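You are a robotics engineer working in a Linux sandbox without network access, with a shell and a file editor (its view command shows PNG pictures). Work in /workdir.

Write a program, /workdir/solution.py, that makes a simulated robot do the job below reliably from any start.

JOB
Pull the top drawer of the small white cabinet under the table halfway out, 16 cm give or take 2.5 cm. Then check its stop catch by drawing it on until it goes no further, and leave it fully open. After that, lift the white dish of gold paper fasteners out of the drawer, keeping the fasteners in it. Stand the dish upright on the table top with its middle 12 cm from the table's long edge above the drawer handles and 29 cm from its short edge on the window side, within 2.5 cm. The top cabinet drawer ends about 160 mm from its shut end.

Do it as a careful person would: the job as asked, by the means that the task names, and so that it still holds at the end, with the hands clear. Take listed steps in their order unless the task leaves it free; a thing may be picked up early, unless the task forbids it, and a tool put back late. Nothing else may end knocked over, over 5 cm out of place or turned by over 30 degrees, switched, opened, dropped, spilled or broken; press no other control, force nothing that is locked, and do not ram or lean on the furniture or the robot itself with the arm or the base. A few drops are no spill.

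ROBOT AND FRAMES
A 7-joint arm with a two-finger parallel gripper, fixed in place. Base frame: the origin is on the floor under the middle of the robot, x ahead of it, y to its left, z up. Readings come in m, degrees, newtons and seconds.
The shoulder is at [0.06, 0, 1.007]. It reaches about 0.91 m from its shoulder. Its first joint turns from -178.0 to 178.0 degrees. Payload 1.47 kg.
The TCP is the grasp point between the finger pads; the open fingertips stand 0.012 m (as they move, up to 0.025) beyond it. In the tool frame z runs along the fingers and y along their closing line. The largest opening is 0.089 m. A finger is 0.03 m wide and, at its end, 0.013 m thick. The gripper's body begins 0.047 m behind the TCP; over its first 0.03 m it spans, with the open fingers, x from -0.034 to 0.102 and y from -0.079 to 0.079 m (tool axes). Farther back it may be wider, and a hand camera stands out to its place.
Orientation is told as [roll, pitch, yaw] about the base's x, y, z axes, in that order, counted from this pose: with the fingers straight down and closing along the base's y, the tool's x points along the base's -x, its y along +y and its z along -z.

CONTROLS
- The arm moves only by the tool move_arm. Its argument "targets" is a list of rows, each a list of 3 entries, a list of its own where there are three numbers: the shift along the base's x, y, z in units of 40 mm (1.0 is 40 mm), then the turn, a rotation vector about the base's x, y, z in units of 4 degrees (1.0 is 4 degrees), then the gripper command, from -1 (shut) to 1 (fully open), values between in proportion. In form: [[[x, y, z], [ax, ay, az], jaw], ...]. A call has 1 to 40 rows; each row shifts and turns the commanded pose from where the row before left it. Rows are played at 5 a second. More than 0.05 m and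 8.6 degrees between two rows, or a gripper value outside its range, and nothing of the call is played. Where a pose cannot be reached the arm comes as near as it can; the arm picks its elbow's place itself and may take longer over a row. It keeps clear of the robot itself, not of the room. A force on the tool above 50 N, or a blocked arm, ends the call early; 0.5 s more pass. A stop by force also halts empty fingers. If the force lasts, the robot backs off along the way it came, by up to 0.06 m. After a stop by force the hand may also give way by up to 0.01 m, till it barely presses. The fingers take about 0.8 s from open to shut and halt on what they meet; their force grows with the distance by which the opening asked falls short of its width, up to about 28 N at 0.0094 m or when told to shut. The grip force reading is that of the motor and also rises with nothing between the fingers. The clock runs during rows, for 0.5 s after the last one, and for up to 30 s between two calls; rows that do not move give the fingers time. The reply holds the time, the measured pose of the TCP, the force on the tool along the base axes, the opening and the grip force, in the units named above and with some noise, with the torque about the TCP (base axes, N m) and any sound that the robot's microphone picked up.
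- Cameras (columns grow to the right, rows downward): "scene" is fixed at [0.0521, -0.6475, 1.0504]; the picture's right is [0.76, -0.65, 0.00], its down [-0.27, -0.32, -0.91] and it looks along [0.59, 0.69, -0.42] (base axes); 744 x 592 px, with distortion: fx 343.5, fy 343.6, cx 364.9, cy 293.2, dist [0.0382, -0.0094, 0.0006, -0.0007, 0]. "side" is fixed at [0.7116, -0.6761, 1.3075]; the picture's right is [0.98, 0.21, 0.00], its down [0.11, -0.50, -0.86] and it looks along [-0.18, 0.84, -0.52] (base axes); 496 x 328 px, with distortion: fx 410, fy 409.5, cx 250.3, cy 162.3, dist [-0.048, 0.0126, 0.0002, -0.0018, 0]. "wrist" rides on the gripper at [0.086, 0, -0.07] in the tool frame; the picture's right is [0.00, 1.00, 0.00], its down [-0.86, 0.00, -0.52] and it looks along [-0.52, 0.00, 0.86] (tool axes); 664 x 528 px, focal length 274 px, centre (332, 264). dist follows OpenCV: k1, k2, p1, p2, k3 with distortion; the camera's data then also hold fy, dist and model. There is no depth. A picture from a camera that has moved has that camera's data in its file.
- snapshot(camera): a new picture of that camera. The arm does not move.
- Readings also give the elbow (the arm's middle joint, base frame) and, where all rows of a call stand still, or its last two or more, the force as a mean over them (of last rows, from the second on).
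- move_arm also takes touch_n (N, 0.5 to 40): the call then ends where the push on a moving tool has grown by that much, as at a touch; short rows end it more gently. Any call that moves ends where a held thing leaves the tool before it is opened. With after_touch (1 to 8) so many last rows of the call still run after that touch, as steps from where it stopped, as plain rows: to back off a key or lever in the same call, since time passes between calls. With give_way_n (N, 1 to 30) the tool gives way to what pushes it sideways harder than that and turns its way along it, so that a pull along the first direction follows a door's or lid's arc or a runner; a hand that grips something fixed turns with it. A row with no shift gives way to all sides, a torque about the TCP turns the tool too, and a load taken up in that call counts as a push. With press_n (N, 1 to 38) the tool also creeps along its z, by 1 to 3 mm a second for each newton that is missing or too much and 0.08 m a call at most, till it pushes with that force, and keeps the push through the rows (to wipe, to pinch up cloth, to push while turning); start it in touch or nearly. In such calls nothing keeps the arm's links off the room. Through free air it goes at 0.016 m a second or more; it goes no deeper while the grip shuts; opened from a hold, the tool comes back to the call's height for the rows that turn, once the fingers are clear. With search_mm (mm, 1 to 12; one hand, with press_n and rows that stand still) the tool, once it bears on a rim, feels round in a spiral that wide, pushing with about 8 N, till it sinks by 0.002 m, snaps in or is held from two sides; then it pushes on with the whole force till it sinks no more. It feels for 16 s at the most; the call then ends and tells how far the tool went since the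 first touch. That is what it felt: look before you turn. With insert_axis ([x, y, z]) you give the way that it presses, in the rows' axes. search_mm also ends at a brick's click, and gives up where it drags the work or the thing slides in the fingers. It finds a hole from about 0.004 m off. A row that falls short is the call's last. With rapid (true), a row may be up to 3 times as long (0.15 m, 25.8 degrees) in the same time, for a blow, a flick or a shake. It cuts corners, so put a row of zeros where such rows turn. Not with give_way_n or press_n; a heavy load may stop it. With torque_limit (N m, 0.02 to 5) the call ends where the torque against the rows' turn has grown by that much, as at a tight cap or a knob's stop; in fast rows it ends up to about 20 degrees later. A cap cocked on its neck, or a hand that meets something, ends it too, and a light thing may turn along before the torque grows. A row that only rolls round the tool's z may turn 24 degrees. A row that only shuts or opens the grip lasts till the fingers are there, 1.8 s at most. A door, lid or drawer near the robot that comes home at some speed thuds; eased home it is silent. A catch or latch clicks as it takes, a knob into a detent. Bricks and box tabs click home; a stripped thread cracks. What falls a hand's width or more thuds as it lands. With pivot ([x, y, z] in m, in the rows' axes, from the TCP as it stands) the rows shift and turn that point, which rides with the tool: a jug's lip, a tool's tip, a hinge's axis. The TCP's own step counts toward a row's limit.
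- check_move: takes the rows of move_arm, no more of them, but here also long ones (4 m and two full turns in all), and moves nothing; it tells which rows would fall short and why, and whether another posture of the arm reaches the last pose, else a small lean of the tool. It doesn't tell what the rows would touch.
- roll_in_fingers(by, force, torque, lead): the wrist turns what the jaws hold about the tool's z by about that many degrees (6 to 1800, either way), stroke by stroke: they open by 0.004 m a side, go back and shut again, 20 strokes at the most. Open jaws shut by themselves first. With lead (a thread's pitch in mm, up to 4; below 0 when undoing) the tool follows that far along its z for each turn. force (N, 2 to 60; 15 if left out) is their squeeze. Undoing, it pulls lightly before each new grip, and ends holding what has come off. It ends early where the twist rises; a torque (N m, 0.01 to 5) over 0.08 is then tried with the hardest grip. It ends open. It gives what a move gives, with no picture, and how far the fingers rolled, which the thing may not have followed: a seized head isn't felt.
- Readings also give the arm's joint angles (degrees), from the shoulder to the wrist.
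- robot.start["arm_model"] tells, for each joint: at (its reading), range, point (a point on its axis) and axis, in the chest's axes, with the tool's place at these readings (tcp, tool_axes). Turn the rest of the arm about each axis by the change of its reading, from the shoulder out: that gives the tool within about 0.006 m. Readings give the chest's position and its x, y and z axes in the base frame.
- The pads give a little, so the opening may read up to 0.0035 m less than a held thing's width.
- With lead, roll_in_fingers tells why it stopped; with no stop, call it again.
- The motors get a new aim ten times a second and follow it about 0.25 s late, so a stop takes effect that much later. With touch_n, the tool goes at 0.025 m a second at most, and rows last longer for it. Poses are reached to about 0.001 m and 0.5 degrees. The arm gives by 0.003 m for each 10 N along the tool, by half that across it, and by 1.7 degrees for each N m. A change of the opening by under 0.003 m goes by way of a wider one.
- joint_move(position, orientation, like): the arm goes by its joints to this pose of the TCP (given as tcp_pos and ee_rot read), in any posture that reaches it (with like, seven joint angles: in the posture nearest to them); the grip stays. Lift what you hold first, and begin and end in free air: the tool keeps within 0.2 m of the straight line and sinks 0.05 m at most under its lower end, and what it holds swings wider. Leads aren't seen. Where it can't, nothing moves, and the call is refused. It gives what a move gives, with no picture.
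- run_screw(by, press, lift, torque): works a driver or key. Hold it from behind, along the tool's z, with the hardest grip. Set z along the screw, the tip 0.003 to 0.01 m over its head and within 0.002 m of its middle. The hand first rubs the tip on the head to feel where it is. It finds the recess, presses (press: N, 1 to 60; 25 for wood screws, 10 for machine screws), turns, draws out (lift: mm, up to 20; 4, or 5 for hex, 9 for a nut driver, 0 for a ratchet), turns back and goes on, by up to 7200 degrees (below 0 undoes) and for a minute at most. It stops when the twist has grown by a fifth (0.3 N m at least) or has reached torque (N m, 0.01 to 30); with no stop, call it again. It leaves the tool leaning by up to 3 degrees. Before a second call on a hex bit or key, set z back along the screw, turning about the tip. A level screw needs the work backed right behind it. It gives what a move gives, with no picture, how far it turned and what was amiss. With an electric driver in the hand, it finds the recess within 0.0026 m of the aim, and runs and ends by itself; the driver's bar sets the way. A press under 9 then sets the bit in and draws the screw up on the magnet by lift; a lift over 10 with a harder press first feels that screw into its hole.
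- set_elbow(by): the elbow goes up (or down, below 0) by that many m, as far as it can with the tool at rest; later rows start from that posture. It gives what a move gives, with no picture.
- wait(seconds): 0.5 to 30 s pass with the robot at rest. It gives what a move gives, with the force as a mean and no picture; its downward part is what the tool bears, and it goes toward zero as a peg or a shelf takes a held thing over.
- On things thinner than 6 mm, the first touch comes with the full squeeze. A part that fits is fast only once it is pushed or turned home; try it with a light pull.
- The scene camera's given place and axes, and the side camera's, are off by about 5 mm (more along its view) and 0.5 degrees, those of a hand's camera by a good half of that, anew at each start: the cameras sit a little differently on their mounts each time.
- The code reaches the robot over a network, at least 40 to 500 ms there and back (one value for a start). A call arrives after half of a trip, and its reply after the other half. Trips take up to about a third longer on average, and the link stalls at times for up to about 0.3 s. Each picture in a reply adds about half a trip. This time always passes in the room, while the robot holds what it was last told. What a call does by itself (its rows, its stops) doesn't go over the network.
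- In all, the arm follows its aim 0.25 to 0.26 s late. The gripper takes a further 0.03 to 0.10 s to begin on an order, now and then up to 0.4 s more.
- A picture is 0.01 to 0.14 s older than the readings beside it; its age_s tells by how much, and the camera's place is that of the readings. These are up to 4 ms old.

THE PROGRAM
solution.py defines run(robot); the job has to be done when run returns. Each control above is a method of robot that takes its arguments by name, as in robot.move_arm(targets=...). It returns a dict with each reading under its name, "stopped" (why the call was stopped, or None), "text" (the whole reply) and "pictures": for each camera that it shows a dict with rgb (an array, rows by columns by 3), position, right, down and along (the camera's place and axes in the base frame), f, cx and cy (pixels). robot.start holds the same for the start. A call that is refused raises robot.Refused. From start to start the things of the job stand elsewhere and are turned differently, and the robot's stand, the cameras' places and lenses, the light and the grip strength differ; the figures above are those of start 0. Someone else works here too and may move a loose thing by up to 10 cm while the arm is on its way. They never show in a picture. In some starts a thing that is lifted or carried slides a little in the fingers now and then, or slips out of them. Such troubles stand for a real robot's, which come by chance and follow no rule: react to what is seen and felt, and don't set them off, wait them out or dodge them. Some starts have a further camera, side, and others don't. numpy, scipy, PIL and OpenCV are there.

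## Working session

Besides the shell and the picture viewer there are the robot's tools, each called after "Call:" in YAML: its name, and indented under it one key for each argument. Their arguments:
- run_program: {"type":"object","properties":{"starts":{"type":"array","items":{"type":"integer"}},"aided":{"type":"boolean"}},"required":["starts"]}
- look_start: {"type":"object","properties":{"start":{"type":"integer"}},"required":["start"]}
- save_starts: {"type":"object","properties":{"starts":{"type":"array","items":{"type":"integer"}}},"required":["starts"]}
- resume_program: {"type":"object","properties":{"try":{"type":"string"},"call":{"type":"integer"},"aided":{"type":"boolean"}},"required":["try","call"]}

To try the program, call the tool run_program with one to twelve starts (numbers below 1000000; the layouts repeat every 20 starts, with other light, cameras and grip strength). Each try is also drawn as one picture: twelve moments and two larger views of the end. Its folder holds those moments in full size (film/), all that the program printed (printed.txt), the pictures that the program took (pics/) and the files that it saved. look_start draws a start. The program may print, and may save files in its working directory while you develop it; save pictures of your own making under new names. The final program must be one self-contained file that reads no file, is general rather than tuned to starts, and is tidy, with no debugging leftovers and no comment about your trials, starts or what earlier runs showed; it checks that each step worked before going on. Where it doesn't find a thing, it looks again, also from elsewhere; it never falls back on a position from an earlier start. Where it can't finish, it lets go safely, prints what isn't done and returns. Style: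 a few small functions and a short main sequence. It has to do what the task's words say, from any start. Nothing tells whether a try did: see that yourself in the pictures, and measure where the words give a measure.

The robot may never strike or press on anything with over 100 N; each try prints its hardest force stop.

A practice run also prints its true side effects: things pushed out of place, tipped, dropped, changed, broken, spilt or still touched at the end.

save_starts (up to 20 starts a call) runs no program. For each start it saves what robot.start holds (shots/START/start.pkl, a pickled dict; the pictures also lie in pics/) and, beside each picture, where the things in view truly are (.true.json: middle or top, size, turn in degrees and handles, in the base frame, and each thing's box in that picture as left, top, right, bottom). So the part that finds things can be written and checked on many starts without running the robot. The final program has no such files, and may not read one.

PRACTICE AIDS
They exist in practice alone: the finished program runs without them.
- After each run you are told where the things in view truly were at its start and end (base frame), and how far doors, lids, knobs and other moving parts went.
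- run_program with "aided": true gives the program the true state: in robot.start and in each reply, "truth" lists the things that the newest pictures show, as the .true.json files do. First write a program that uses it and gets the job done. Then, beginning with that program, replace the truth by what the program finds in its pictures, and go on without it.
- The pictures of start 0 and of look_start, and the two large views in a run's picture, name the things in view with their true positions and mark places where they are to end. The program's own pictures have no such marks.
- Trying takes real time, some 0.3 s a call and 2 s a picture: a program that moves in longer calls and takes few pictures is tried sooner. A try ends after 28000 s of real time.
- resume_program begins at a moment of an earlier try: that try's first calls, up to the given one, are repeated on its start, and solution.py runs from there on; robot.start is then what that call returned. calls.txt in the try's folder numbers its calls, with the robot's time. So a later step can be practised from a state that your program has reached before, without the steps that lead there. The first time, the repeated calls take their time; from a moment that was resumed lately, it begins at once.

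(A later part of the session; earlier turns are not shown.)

Call:
run_program:
  starts: [20,21,23,25,29,30,32,33,35,37,38,39]
  aided: true

```text
start 20: the program ran to its end; ended at 154 s after 74 calls; force stops 0; side effects: none; picture: runs/016_start20/film.png
truly, at the start (base frame, m): top cabinet drawer middle [0.776, 0.267, 0.537], slid to 0.0 (shut 0.0, open 0.315); right front of the table top [0.785, 0.191, 0.76], turned -45.0 degrees
truly, at the end (base frame, m): top cabinet drawer middle [0.553, 0.044, 0.537], slid to 0.315 (shut 0.0, open 0.315); bead dish middle [0.76, 0.245, 0.778], turned 36.0 degrees; right front of the table top [0.785, 0.191, 0.76], turned -45.0 degrees; paper fastener middle [0.762, 0.23, 0.772], turned 40.0 degrees; paper fastener middle [0.747, 0.25, 0.772], turned 40.0 degrees; paper fastener middle [0.769, 0.251, 0.772], turned 36.0 degrees; eraser middle [0.919, 0.085, 0.766], turned 25.0 degrees; embossing folder middle [1.0, 0.321, 0.822], turned to -0.0 degrees (shut 0.0, open 100.0); gift tag middle [0.887, 0.414, 0.761], turned -39.0 degrees; stud pot middle [0.746, 0.486, 0.769], turned -45.0 degrees; press bed middle [1.007, 0.329, 0.816], slid to 0.0 (shut 0.0, open 0.172); stud pot lid middle [0.821, 0.483, 0.764], turned -45.0 degrees
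truly, parts that move: top cabinet drawer slides from 0 (shut) to 315 (open) mm: 0 at the start, 0 to 315 on the way, 315 at the end; embossing folder turns from 0 (shut) to 100 (open) degrees: -0 at the start, -0 to -0 on the way, -0 at the end; press bed slides from 0 (shut) to 172 (open) mm: 0 at the start, 0 to 0 on the way, 0 at the end; second cabinet drawer slides from 0 (shut) to 315 (open) mm: 0 at the start, 0 to 0 on the way, 0 at the end; third cabinet drawer slides from 0 (shut) to 315 (open) mm: 0 at the start, 0 to 0 on the way, 0 at the end; fourth cabinet drawer slides from 0 (shut) to 315 (open) mm: 0 at the start, 0 to 0 on the way, 0 at the end; fifth cabinet drawer slides from 0 (shut) to 315 (open) mm: 0 at the start, 0 to 0 on the way, 0 at the end; tweezers leaf turns from 0 (shut) to 5 (open) degrees: -0 at the start, -0 to -0 on the way, -0 at the end

start 21: the program ran to its end; ended at 159 s after 74 calls; force stops 0; side effects: none; picture: runs/016_start21/film.png
truly, at the start (base frame, m): top cabinet drawer middle [0.705, 0.197, 0.537], slid to 0.0 (shut 0.0, open 0.315); right front of the table top [0.714, 0.12, 0.76], turned -45.0 degrees; eraser middle [0.849, 0.014, 0.766], turned 25.0 degrees
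truly, at the end (base frame, m): top cabinet drawer middle [0.483, -0.026, 0.537], slid to 0.315 (shut 0.0, open 0.315); bead dish middle [0.687, 0.179, 0.778], turned 34.0 degrees; right front of the table top [0.714, 0.12, 0.76], turned -45.0 degrees; paper fastener middle [0.687, 0.165, 0.772], turned 36.0 degrees; paper fastener middle [0.673, 0.185, 0.772], turned 34.0 degrees; paper fastener middle [0.696, 0.186, 0.772], turned 34.0 degrees; eraser middle [0.849, 0.014, 0.766], turned 25.0 degrees; gift tag middle [0.817, 0.343, 0.761], turned -39.0 degrees; stud pot middle [0.676, 0.416, 0.769], turned -45.0 degrees; embossing folder middle [0.929, 0.251, 0.822], turned to -0.0 degrees (shut 0.0, open 100.0); press bed middle [0.937, 0.258, 0.816], slid to 0.0 (shut 0.0, open 0.172); stud pot lid middle [0.75, 0.412, 0.764], turned -45.0 degrees
truly, parts that move: top cabinet drawer slides from 0 (shut) to 315 (open) mm: 0 at the start, 0 to 315 on the way, 315 at the end; embossing folder turns from 0 (shut) to 100 (open) degrees: -0 at the start, -0 to -0 on the way, -0 at the end; press bed slides from 0 (shut) to 172 (open) mm: 0 at the start, 0 to 0 on the way, 0 at the end; second cabinet drawer slides from 0 (shut) to 315 (open) mm: 0 at the start, 0 to 0 on the way, 0 at the end; third cabinet drawer slides from 0 (shut) to 315 (open) mm: 0 at the start, 0 to 0 on the way, 0 at the end; fourth cabinet drawer slides from 0 (shut) to 315 (open) mm: 0 at the start, 0 to 0 on the way, 0 at the end; fifth cabinet drawer slides from 0 (shut) to 315 (open) mm: 0 at the start, 0 to 0 on the way, 0 at the end; tweezers leaf turns from 0 (shut) to 5 (open) degrees: -0 at the start, -0 to -0 on the way, -0 at the end

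start 23: the program ran to its end; ended at 177 s after 74 calls; force stops 0; side effects: none; picture: runs/016_start23/film.png
truly, at the start (base frame, m): top cabinet drawer middle [0.741, 0.232, 0.537], slid to 0.0 (shut 0.0, open 0.315); right front of the table top [0.749, 0.156, 0.76], turned -45.0 degrees
truly, at the end (base frame, m): top cabinet drawer middle [0.518, 0.009, 0.537], slid to 0.315 (shut 0.0, open 0.315); bead dish middle [0.722, 0.216, 0.778], turned -166.0 degrees; right front of the table top [0.749, 0.156, 0.76], turned -45.0 degrees; paper fastener middle [0.709, 0.212, 0.772], turned -166.0 degrees; paper fastener middle [0.732, 0.206, 0.772], turned -166.0 degrees; paper fastener middle [0.724, 0.229, 0.772], turned -166.0 degrees; eraser middle [0.884, 0.05, 0.766], turned 25.0 degrees; gift tag middle [0.852, 0.379, 0.761], turned -39.0 degrees; stud pot middle [0.711, 0.451, 0.769], turned -45.0 degrees; embossing folder middle [0.964, 0.286, 0.822], turned to -0.0 degrees (shut 0.0, open 100.0); press bed middle [0.972, 0.294, 0.816], slid to 0.0 (shut 0.0, open 0.172); stud pot lid middle [0.785, 0.448, 0.764], turned -45.0 degrees
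truly, parts that move: top cabinet drawer slides from 0 (shut) to 315 (open) mm: 0 at the start, 0 to 315 on the way, 315 at the end; embossing folder turns from 0 (shut) to 100 (open) degrees: -0 at the start, -0 to -0 on the way, -0 at the end; press bed slides from 0 (shut) to 172 (open) mm: 0 at the start, 0 to 0 on the way, 0 at the end; second cabinet drawer slides from 0 (shut) to 315 (open) mm: 0 at the start, 0 to 0 on the way, 0 at the end; third cabinet drawer slides from 0 (shut) to 315 (open) mm: 0 at the start, 0 to 0 on the way, 0 at the end; fourth cabinet drawer slides from 0 (shut) to 315 (open) mm: 0 at the start, 0 to 0 on the way, 0 at the end; fifth cabinet drawer slides from 0 (shut) to 315 (open) mm: 0 at the start, 0 to 0 on the way, 0 at the end; press crank turns from 0 (shut) to 1080 (open) degrees: 0 at the start, 0 to 0 on the way, 0 at the end

start 25: the program ran to its end; ended at 150 s after 75 calls; force stops 0; side effects: none; picture: runs/016_start25/film.png
truly, at the start (base frame, m): top cabinet drawer middle [0.762, -0.069, 0.537], slid to 0.0 (shut 0.0, open 0.315); right front of the table top [0.686, -0.078, 0.76], turned -135.0 degrees; eraser middle [0.58, -0.212, 0.766], turned -65.0 degrees; embossing folder middle [0.816, -0.293, 0.822], turned to -0.0 degrees (shut 0.0, open 100.0)
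truly, at the end (base frame, m): top cabinet drawer middle [0.539, 0.154, 0.537], slid to 0.315 (shut 0.0, open 0.315); bead dish middle [0.747, -0.05, 0.778], turned -124.0 degrees; right front of the table top [0.686, -0.078, 0.76], turned -135.0 degrees; paper fastener middle [0.74, -0.036, 0.772], turned -124.0 degrees; paper fastener middle [0.739, -0.059, 0.772], turned -124.0 degrees; paper fastener middle [0.76, -0.049, 0.772], turned -124.0 degrees; eraser middle [0.58, -0.212, 0.766], turned -65.0 degrees; stud pot middle [0.981, -0.04, 0.769], turned -135.0 degrees; gift tag middle [0.909, -0.18, 0.761], turned -129.0 degrees; embossing folder middle [0.816, -0.293, 0.822], turned to -0.0 degrees (shut 0.0, open 100.0); press bed middle [0.824, -0.3, 0.816], slid to 0.0 (shut 0.0, open 0.172); stud pot lid middle [0.978, -0.114, 0.764], turned -135.0 degrees
truly, parts that move: top cabinet drawer slides from 0 (shut) to 315 (open) mm: 0 at the start, 0 to 315 on the way, 315 at the end; embossing folder turns from 0 (shut) to 100 (open) degrees: -0 at the start, -0 to -0 on the way, -0 at the end; press bed slides from 0 (shut) to 172 (open) mm: 0 at the start, 0 to 0 on the way, 0 at the end; second cabinet drawer slides from 0 (shut) to 315 (open) mm: 0 at the start, 0 to 0 on the way, 0 at the end; third cabinet drawer slides from 0 (shut) to 315 (open) mm: 0 at the start, 0 to 0 on the way, 0 at the end; fourth cabinet drawer slides from 0 (shut) to 315 (open) mm: 0 at the start, 0 to 0 on the way, 0 at the end; fifth cabinet drawer slides from 0 (shut) to 315 (open) mm: 0 at the start, 0 to 0 on the way, 0 at the end; tweezers leaf turns from 0 (shut) to 5 (open) degrees: -0 at the start, -0 to -0 on the way, -0 at the end

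start 29: the program ran to its end; ended at 150 s after 74 calls; force stops 0; side effects: none; picture: runs/016_start29/film.png
truly, at the start (base frame, m): top cabinet drawer middle [0.705, 0.267, 0.537], slid to 0.0 (shut 0.0, open 0.315); right front of the table top [0.714, 0.191, 0.76], turned -45.0 degrees
truly, at the end (base frame, m): top cabinet drawer middle [0.483, 0.044, 0.537], slid to 0.315 (shut 0.0, open 0.315); bead dish middle [0.687, 0.246, 0.778], turned -72.0 degrees; right front of the table top [0.714, 0.191, 0.76], turned -45.0 degrees; paper fastener middle [0.691, 0.235, 0.772], turned -74.0 degrees; paper fastener middle [0.677, 0.25, 0.772], turned -80.0 degrees; paper fastener middle [0.7, 0.256, 0.772], turned -76.0 degrees; eraser middle [0.849, 0.085, 0.766], turned 25.0 degrees; gift tag middle [0.817, 0.414, 0.761], turned -39.0 degrees; embossing folder middle [0.929, 0.321, 0.822], turned to -0.0 degrees (shut 0.0, open 100.0); stud pot middle [0.676, 0.486, 0.769], turned -45.0 degrees; press bed middle [0.937, 0.329, 0.816], slid to 0.0 (shut 0.0, open 0.172); stud pot lid middle [0.75, 0.483, 0.764], turned -45.0 degrees
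truly, parts that move: top cabinet drawer slides from 0 (shut) to 315 (open) mm: 0 at the start, 0 to 315 on the way, 315 at the end; embossing folder turns from 0 (shut) to 100 (open) degrees: -0 at the start, -0 to -0 on the way, -0 at the end; press bed slides from 0 (shut) to 172 (open) mm: 0 at the start, 0 to 0 on the way, 0 at the end; second cabinet drawer slides from 0 (shut) to 315 (open) mm: 0 at the start, 0 to 0 on the way, 0 at the end; third cabinet drawer slides from 0 (shut) to 315 (open) mm: 0 at the start, 0 to 0 on the way, 0 at the end; fourth cabinet drawer slides from 0 (shut) to 315 (open) mm: 0 at the start, 0 to 0 on the way, 0 at the end; fifth cabinet drawer slides from 0 (shut) to 315 (open) mm: 0 at the start, 0 to 0 on the way, 0 at the end; tweezers leaf turns from 0 (shut) to 5 (open) degrees: -0 at the start, -0 to -0 on the way, -0 at the end

start 30: the program ran to its end; ended at 165 s after 74 calls; force stops 0; side effects: none; picture: runs/016_start30/film.png
truly, at the start (base frame, m): top cabinet drawer middle [0.67, 0.232, 0.537], slid to 0.0 (shut 0.0, open 0.315); right front of the table top [0.679, 0.156, 0.76], turned -45.0 degrees; eraser middle [0.813, 0.05, 0.766], turned 25.0 degrees
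truly, at the end (base frame, m): top cabinet drawer middle [0.447, 0.009, 0.537], slid to 0.315 (shut 0.0, open 0.315); bead dish middle [0.65, 0.211, 0.778], turned -45.0 degrees; right front of the table top [0.679, 0.156, 0.76], turned -45.0 degrees; paper fastener middle [0.638, 0.209, 0.772], turned -46.0 degrees; paper fastener middle [0.66, 0.202, 0.772], turned -45.0 degrees; paper fastener middle [0.655, 0.225, 0.772], turned -46.0 degrees; eraser middle [0.813, 0.05, 0.766], turned 25.0 degrees; embossing folder middle [0.894, 0.286, 0.822], turned to -0.0 degrees (shut 0.0, open 100.0); gift tag middle [0.781, 0.379, 0.761], turned -39.0 degrees; stud pot middle [0.64, 0.451, 0.769], turned -45.0 degrees; press bed middle [0.901, 0.294, 0.816], slid to 0.0 (shut 0.0, open 0.172); stud pot lid middle [0.715, 0.447, 0.764], turned -45.0 degrees
truly, parts that move: top cabinet drawer slides from 0 (shut) to 315 (open) mm: 0 at the start, 0 to 315 on the way, 315 at the end; embossing folder turns from 0 (shut) to 100 (open) degrees: -0 at the start, -0 to -0 on the way, -0 at the end; press bed slides from 0 (shut) to 172 (open) mm: 0 at the start, 0 to 0 on the way, 0 at the end; second cabinet drawer slides from 0 (shut) to 315 (open) mm: 0 at the start, 0 to 0 on the way, 0 at the end; third cabinet drawer slides from 0 (shut) to 315 (open) mm: 0 at the start, 0 to 0 on the way, 0 at the end; fourth cabinet drawer slides from 0 (shut) to 315 (open) mm: 0 at the start, 0 to 0 on the way, 0 at the end; fifth cabinet drawer slides from 0 (shut) to 315 (open) mm: 0 at the start, 0 to 0 on the way, 0 at the end; press crank turns from 0 (shut) to 1080 (open) degrees: 0 at the start, 0 to 0 on the way, 0 at the end

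start 32: the program ran to its end; ended at 198 s after 92 calls; force stops 0; side effects: none; picture: runs/016_start32/film.png
truly, at the start (base frame, m): top cabinet drawer middle [0.688, -0.31, 0.537], slid to 0.0 (shut 0.0, open 0.315); right front of the table top [0.64, -0.37, 0.76], turned -90.0 degrees; stud pot middle [0.822, -0.134, 0.769], turned -90.0 degrees
truly, at the end (base frame, m): top cabinet drawer middle [0.373, -0.31, 0.537], slid to 0.315 (shut 0.0, open 0.315); bead dish middle [0.662, -0.311, 0.778], turned -86.0 degrees; right front of the table top [0.64, -0.37, 0.76], turned -90.0 degrees; paper fastener middle [0.67, -0.3, 0.772], turned -89.0 degrees; paper fastener middle [0.684, -0.318, 0.772], turned -86.0 degrees; eraser middle [0.66, -0.54, 0.766], turned -20.0 degrees; gift tag middle [0.87, -0.285, 0.761], turned -84.0 degrees; embossing folder middle [0.884, -0.43, 0.822], turned to -0.0 degrees (shut 0.0, open 100.0); stud pot middle [0.822, -0.134, 0.769], turned -90.0 degrees; press bed middle [0.895, -0.43, 0.816], slid to 0.0 (shut 0.0, open 0.172); stud pot lid middle [0.872, -0.189, 0.764], turned -90.0 degrees
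truly, parts that move: top cabinet drawer slides from 0 (shut) to 315 (open) mm: 0 at the start, 0 to 315 on the way, 315 at the end; embossing folder turns from 0 (shut) to 100 (open) degrees: -0 at the start, -0 to -0 on the way, -0 at the end; press bed slides from 0 (shut) to 172 (open) mm: 0 at the start, 0 to 0 on the way, 0 at the end; second cabinet drawer slides from 0 (shut) to 315 (open) mm: 0 at the start, 0 to 0 on the way, 0 at the end; third cabinet drawer slides from 0 (shut) to 315 (open) mm: 0 at the start, 0 to 0 on the way, 0 at the end; fourth cabinet drawer slides from 0 (shut) to 315 (open) mm: 0 at the start, 0 to 0 on the way, 0 at the end; fifth cabinet drawer slides from 0 (shut) to 315 (open) mm: 0 at the start, 0 to 0 on the way, 0 at the end; tweezers leaf turns from 0 (shut) to 5 (open) degrees: -0 at the start, -0 to -0 on the way, -0 at the end

start 33: the program ran to its end; ended at 168 s after 74 calls; force stops 0; side effects: none; picture: runs/016_start33/film.png
truly, at the start (base frame, m): top cabinet drawer middle [0.705, 0.197, 0.537], slid to 0.0 (shut 0.0, open 0.315); right front of the table top [0.714, 0.12, 0.76], turned -45.0 degrees
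truly, at the end (base frame, m): top cabinet drawer middle [0.483, -0.026, 0.537], slid to 0.315 (shut 0.0, open 0.315); bead dish middle [0.683, 0.18, 0.778], turned -59.0 degrees; right front of the table top [0.714, 0.12, 0.76], turned -45.0 degrees; paper fastener middle [0.669, 0.181, 0.772], turned -59.0 degrees; paper fastener middle [0.69, 0.17, 0.772], turned -59.0 degrees; paper fastener middle [0.69, 0.194, 0.772], turned -58.0 degrees; eraser middle [0.849, 0.014, 0.766], turned 25.0 degrees; stud pot middle [0.676, 0.416, 0.769], turned -45.0 degrees; gift tag middle [0.817, 0.343, 0.761], turned -39.0 degrees; embossing folder middle [0.929, 0.251, 0.822], turned to -0.0 degrees (shut 0.0, open 100.0); press bed middle [0.937, 0.258, 0.816], slid to 0.0 (shut 0.0, open 0.172); stud pot lid middle [0.75, 0.412, 0.764], turned -45.0 degrees
truly, parts that move: top cabinet drawer slides from 0 (shut) to 315 (open) mm: 0 at the start, 0 to 315 on the way, 315 at the end; embossing folder turns from 0 (shut) to 100 (open) degrees: -0 at the start, -0 to -0 on the way, -0 at the end; press bed slides from 0 (shut) to 172 (open) mm: 0 at the start, 0 to 0 on the way, 0 at the end; second cabinet drawer slides from 0 (shut) to 315 (open) mm: 0 at the start, 0 to 0 on the way, 0 at the end; third cabinet drawer slides from 0 (shut) to 315 (open) mm: 0 at the start, 0 to 0 on the way, 0 at the end; fourth cabinet drawer slides from 0 (shut) to 315 (open) mm: 0 at the start, 0 to 0 on the way, 0 at the end; fifth cabinet drawer slides from 0 (shut) to 315 (open) mm: 0 at the start, 0 to 0 on the way, 0 at the end; tweezers leaf turns from 0 (shut) to 5 (open) degrees: -0 at the start, -0 to -0 on the way, -0 at the end

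start 35: the program ran to its end; ended at 159 s after 74 calls; force stops 0; side effects: none; picture: runs/016_start35/film.png
truly, at the start (base frame, m): top cabinet drawer middle [0.638, -0.31, 0.537], slid to 0.0 (shut 0.0, open 0.315); right front of the table top [0.59, -0.37, 0.76], turned -90.0 degrees; eraser middle [0.61, -0.54, 0.766], turned -20.0 degrees
truly, at the end (base frame, m): top cabinet drawer middle [0.323, -0.31, 0.537], slid to 0.315 (shut 0.0, open 0.315); bead dish middle [0.61, -0.308, 0.778], turned -89.0 degrees; right front of the table top [0.59, -0.37, 0.76], turned -90.0 degrees; paper fastener middle [0.598, -0.301, 0.772], turned -89.0 degrees; paper fastener middle [0.61, -0.32, 0.772], turned -89.0 degrees; paper fastener middle [0.621, -0.3, 0.772], turned -89.0 degrees; eraser middle [0.61, -0.54, 0.766], turned -20.0 degrees; stud pot middle [0.772, -0.134, 0.769], turned -90.0 degrees; gift tag middle [0.82, -0.285, 0.761], turned -84.0 degrees; embossing folder middle [0.834, -0.43, 0.822], turned to -0.0 degrees (shut 0.0, open 100.0); press bed middle [0.845, -0.43, 0.816], slid to 0.0 (shut 0.0, open 0.172); stud pot lid middle [0.822, -0.189, 0.764], turned -90.0 degrees
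truly, parts that move: top cabinet drawer slides from 0 (shut) to 315 (open) mm: 0 at the start, 0 to 315 on the way, 315 at the end; embossing folder turns from 0 (shut) to 100 (open) degrees: -0 at the start, -0 to -0 on the way, -0 at the end; press bed slides from 0 (shut) to 172 (open) mm: 0 at the start, 0 to 0 on the way, 0 at the end; second cabinet drawer slides from 0 (shut) to 315 (open) mm: 0 at the start, 0 to 0 on the way, 0 at the end; third cabinet drawer slides from 0 (shut) to 315 (open) mm: 0 at the start, 0 to 0 on the way, 0 at the end; fourth cabinet drawer slides from 0 (shut) to 315 (open) mm: 0 at the start, 0 to 0 on the way, 0 at the end; fifth cabinet drawer slides from 0 (shut) to 315 (open) mm: 0 at the start, 0 to 0 on the way, 0 at the end; press crank turns from 0 (shut) to 1080 (open) degrees: 0 at the start, 0 to 0 on the way, 0 at the end

start 37: the program ran to its end; ended at 147 s after 74 calls; force stops 0; side effects: none; picture: runs/016_start37/film.png
truly, at the start (base frame, m): top cabinet drawer middle [0.741, 0.302, 0.537], slid to 0.0 (shut 0.0, open 0.315); right front of the table top [0.75, 0.226, 0.76], turned -45.0 degrees
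truly, at the end (base frame, m): top cabinet drawer middle [0.518, 0.08, 0.537], slid to 0.315 (shut 0.0, open 0.315); bead dish middle [0.719, 0.287, 0.778], turned -159.0 degrees; right front of the table top [0.75, 0.226, 0.76], turned -45.0 degrees; paper fastener middle [0.707, 0.283, 0.772], turned -158.0 degrees; paper fastener middle [0.731, 0.279, 0.772], turned -157.0 degrees; paper fastener middle [0.72, 0.301, 0.772], turned -158.0 degrees; eraser middle [0.884, 0.12, 0.766], turned 25.0 degrees; stud pot middle [0.711, 0.521, 0.769], turned -45.0 degrees; gift tag middle [0.852, 0.449, 0.761], turned -39.0 degrees; embossing folder middle [0.964, 0.356, 0.822], turned to -0.0 degrees (shut 0.0, open 100.0); press bed middle [0.972, 0.364, 0.816], slid to 0.0 (shut 0.0, open 0.172); stud pot lid middle [0.786, 0.518, 0.764], turned -45.0 degrees
truly, parts that move: top cabinet drawer slides from 0 (shut) to 315 (open) mm: 0 at the start, 0 to 315 on the way, 315 at the end; embossing folder turns from 0 (shut) to 100 (open) degrees: -0 at the start, -0 to -0 on the way, -0 at the end; press bed slides from 0 (shut) to 172 (open) mm: 0 at the start, 0 to 0 on the way, 0 at the end; second cabinet drawer slides from 0 (shut) to 315 (open) mm: 0 at the start, 0 to 0 on the way, 0 at the end; third cabinet drawer slides from 0 (shut) to 315 (open) mm: 0 at the start, 0 to 0 on the way, 0 at the end; fourth cabinet drawer slides from 0 (shut) to 315 (open) mm: 0 at the start, 0 to 0 on the way, 0 at the end; fifth cabinet drawer slides from 0 (shut) to 315 (open) mm: 0 at the start, 0 to 0 on the way, 0 at the end; press crank turns from 0 (shut) to 1080 (open) degrees: 0 at the start, 0 to 0 on the way, 0 at the end

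start 38: the program ran to its end; ended at 157 s after 74 calls; force stops 0; side effects: none; picture: runs/016_start38/film.png
truly, at the start (base frame, m): top cabinet drawer middle [0.741, 0.303, 0.537], slid to 0.0 (shut 0.0, open 0.315); right front of the table top [0.749, 0.227, 0.76], turned -45.0 degrees
truly, at the end (base frame, m): top cabinet drawer middle [0.518, 0.08, 0.537], slid to 0.315 (shut 0.0, open 0.315); bead dish middle [0.724, 0.282, 0.778], turned 41.0 degrees; right front of the table top [0.749, 0.227, 0.76], turned -45.0 degrees; paper fastener middle [0.728, 0.266, 0.772], turned 40.0 degrees; paper fastener middle [0.712, 0.284, 0.772], turned 43.0 degrees; paper fastener middle [0.734, 0.287, 0.772], turned 41.0 degrees; eraser middle [0.884, 0.121, 0.766], turned 25.0 degrees; embossing folder middle [0.964, 0.357, 0.822], turned to -0.0 degrees (shut 0.0, open 100.0); gift tag middle [0.852, 0.449, 0.761], turned -39.0 degrees; stud pot middle [0.711, 0.522, 0.769], turned -45.0 degrees; press bed middle [0.972, 0.364, 0.816], slid to 0.0 (shut 0.0, open 0.172); stud pot lid middle [0.785, 0.518, 0.764], turned -45.0 degrees
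truly, parts that move: top cabinet drawer slides from 0 (shut) to 315 (open) mm: 0 at the start, 0 to 315 on the way, 315 at the end; embossing folder turns from 0 (shut) to 100 (open) degrees: -0 at the start, -0 to -0 on the way, -0 at the end; press bed slides from 0 (shut) to 172 (open) mm: 0 at the start, 0 to 0 on the way, 0 at the end; second cabinet drawer slides from 0 (shut) to 315 (open) mm: 0 at the start, 0 to 0 on the way, 0 at the end; third cabinet drawer slides from 0 (shut) to 315 (open) mm: 0 at the start, 0 to 0 on the way, 0 at the end; fourth cabinet drawer slides from 0 (shut) to 315 (open) mm: 0 at the start, 0 to 0 on the way, 0 at the end; fifth cabinet drawer slides from 0 (shut) to 315 (open) mm: 0 at the start, 0 to 0 on the way, 0 at the end; tweezers leaf turns from 0 (shut) to 5 (open) degrees: -0 at the start, -0 to -0 on the way, -0 at the end

start 39: the program ran to its end; ended at 180 s after 75 calls; force stops 0; side effects: none; picture: runs/016_start39/film.png
truly, at the start (base frame, m): top cabinet drawer middle [0.302, -0.741, 0.537], slid to 0.0 (shut 0.0, open 0.315); right front of the table top [0.226, -0.749, 0.76], turned -135.0 degrees
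truly, at the end (base frame, m): top cabinet drawer middle [0.08, -0.518, 0.537], slid to 0.315 (shut 0.0, open 0.315); bead dish middle [0.288, -0.729, 0.778], turned -155.0 degrees; right front of the table top [0.226, -0.749, 0.76], turned -135.0 degrees; paper fastener middle [0.289, -0.714, 0.772], turned -155.0 degrees; paper fastener middle [0.276, -0.734, 0.772], turned -155.0 degrees; paper fastener middle [0.3, -0.736, 0.772], turned -156.0 degrees; eraser middle [0.12, -0.884, 0.766], turned -65.0 degrees; embossing folder middle [0.356, -0.964, 0.822], turned to -0.0 degrees (shut 0.0, open 100.0); gift tag middle [0.449, -0.852, 0.761], turned -129.0 degrees; stud pot middle [0.522, -0.711, 0.769], turned -135.0 degrees; press bed middle [0.364, -0.972, 0.816], slid to 0.0 (shut 0.0, open 0.172); stud pot lid middle [0.518, -0.785, 0.764], turned -135.0 degrees
truly, parts that move: top cabinet drawer slides from 0 (shut) to 315 (open) mm: 0 at the start, 0 to 315 on the way, 315 at the end; embossing folder turns from 0 (shut) to 100 (open) degrees: -0 at the start, -0 to -0 on the way, -0 at the end; press bed slides from 0 (shut) to 172 (open) mm: 0 at the start, 0 to 0 on the way, 0 at the end; second cabinet drawer slides from 0 (shut) to 315 (open) mm: 0 at the start, 0 to 0 on the way, 0 at the end; third cabinet drawer slides from 0 (shut) to 315 (open) mm: 0 at the start, 0 to 0 on the way, 0 at the end; fourth cabinet drawer slides from 0 (shut) to 315 (open) mm: 0 at the start, 0 to 0 on the way, 0 at the end; fifth cabinet drawer slides from 0 (shut) to 315 (open) mm: 0 at the start, 0 to 0 on the way, 0 at the end; tweezers leaf turns from 0 (shut) to 5 (open) degrees: -0 at the start, -0 to -0 on the way, -0 at the end
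```

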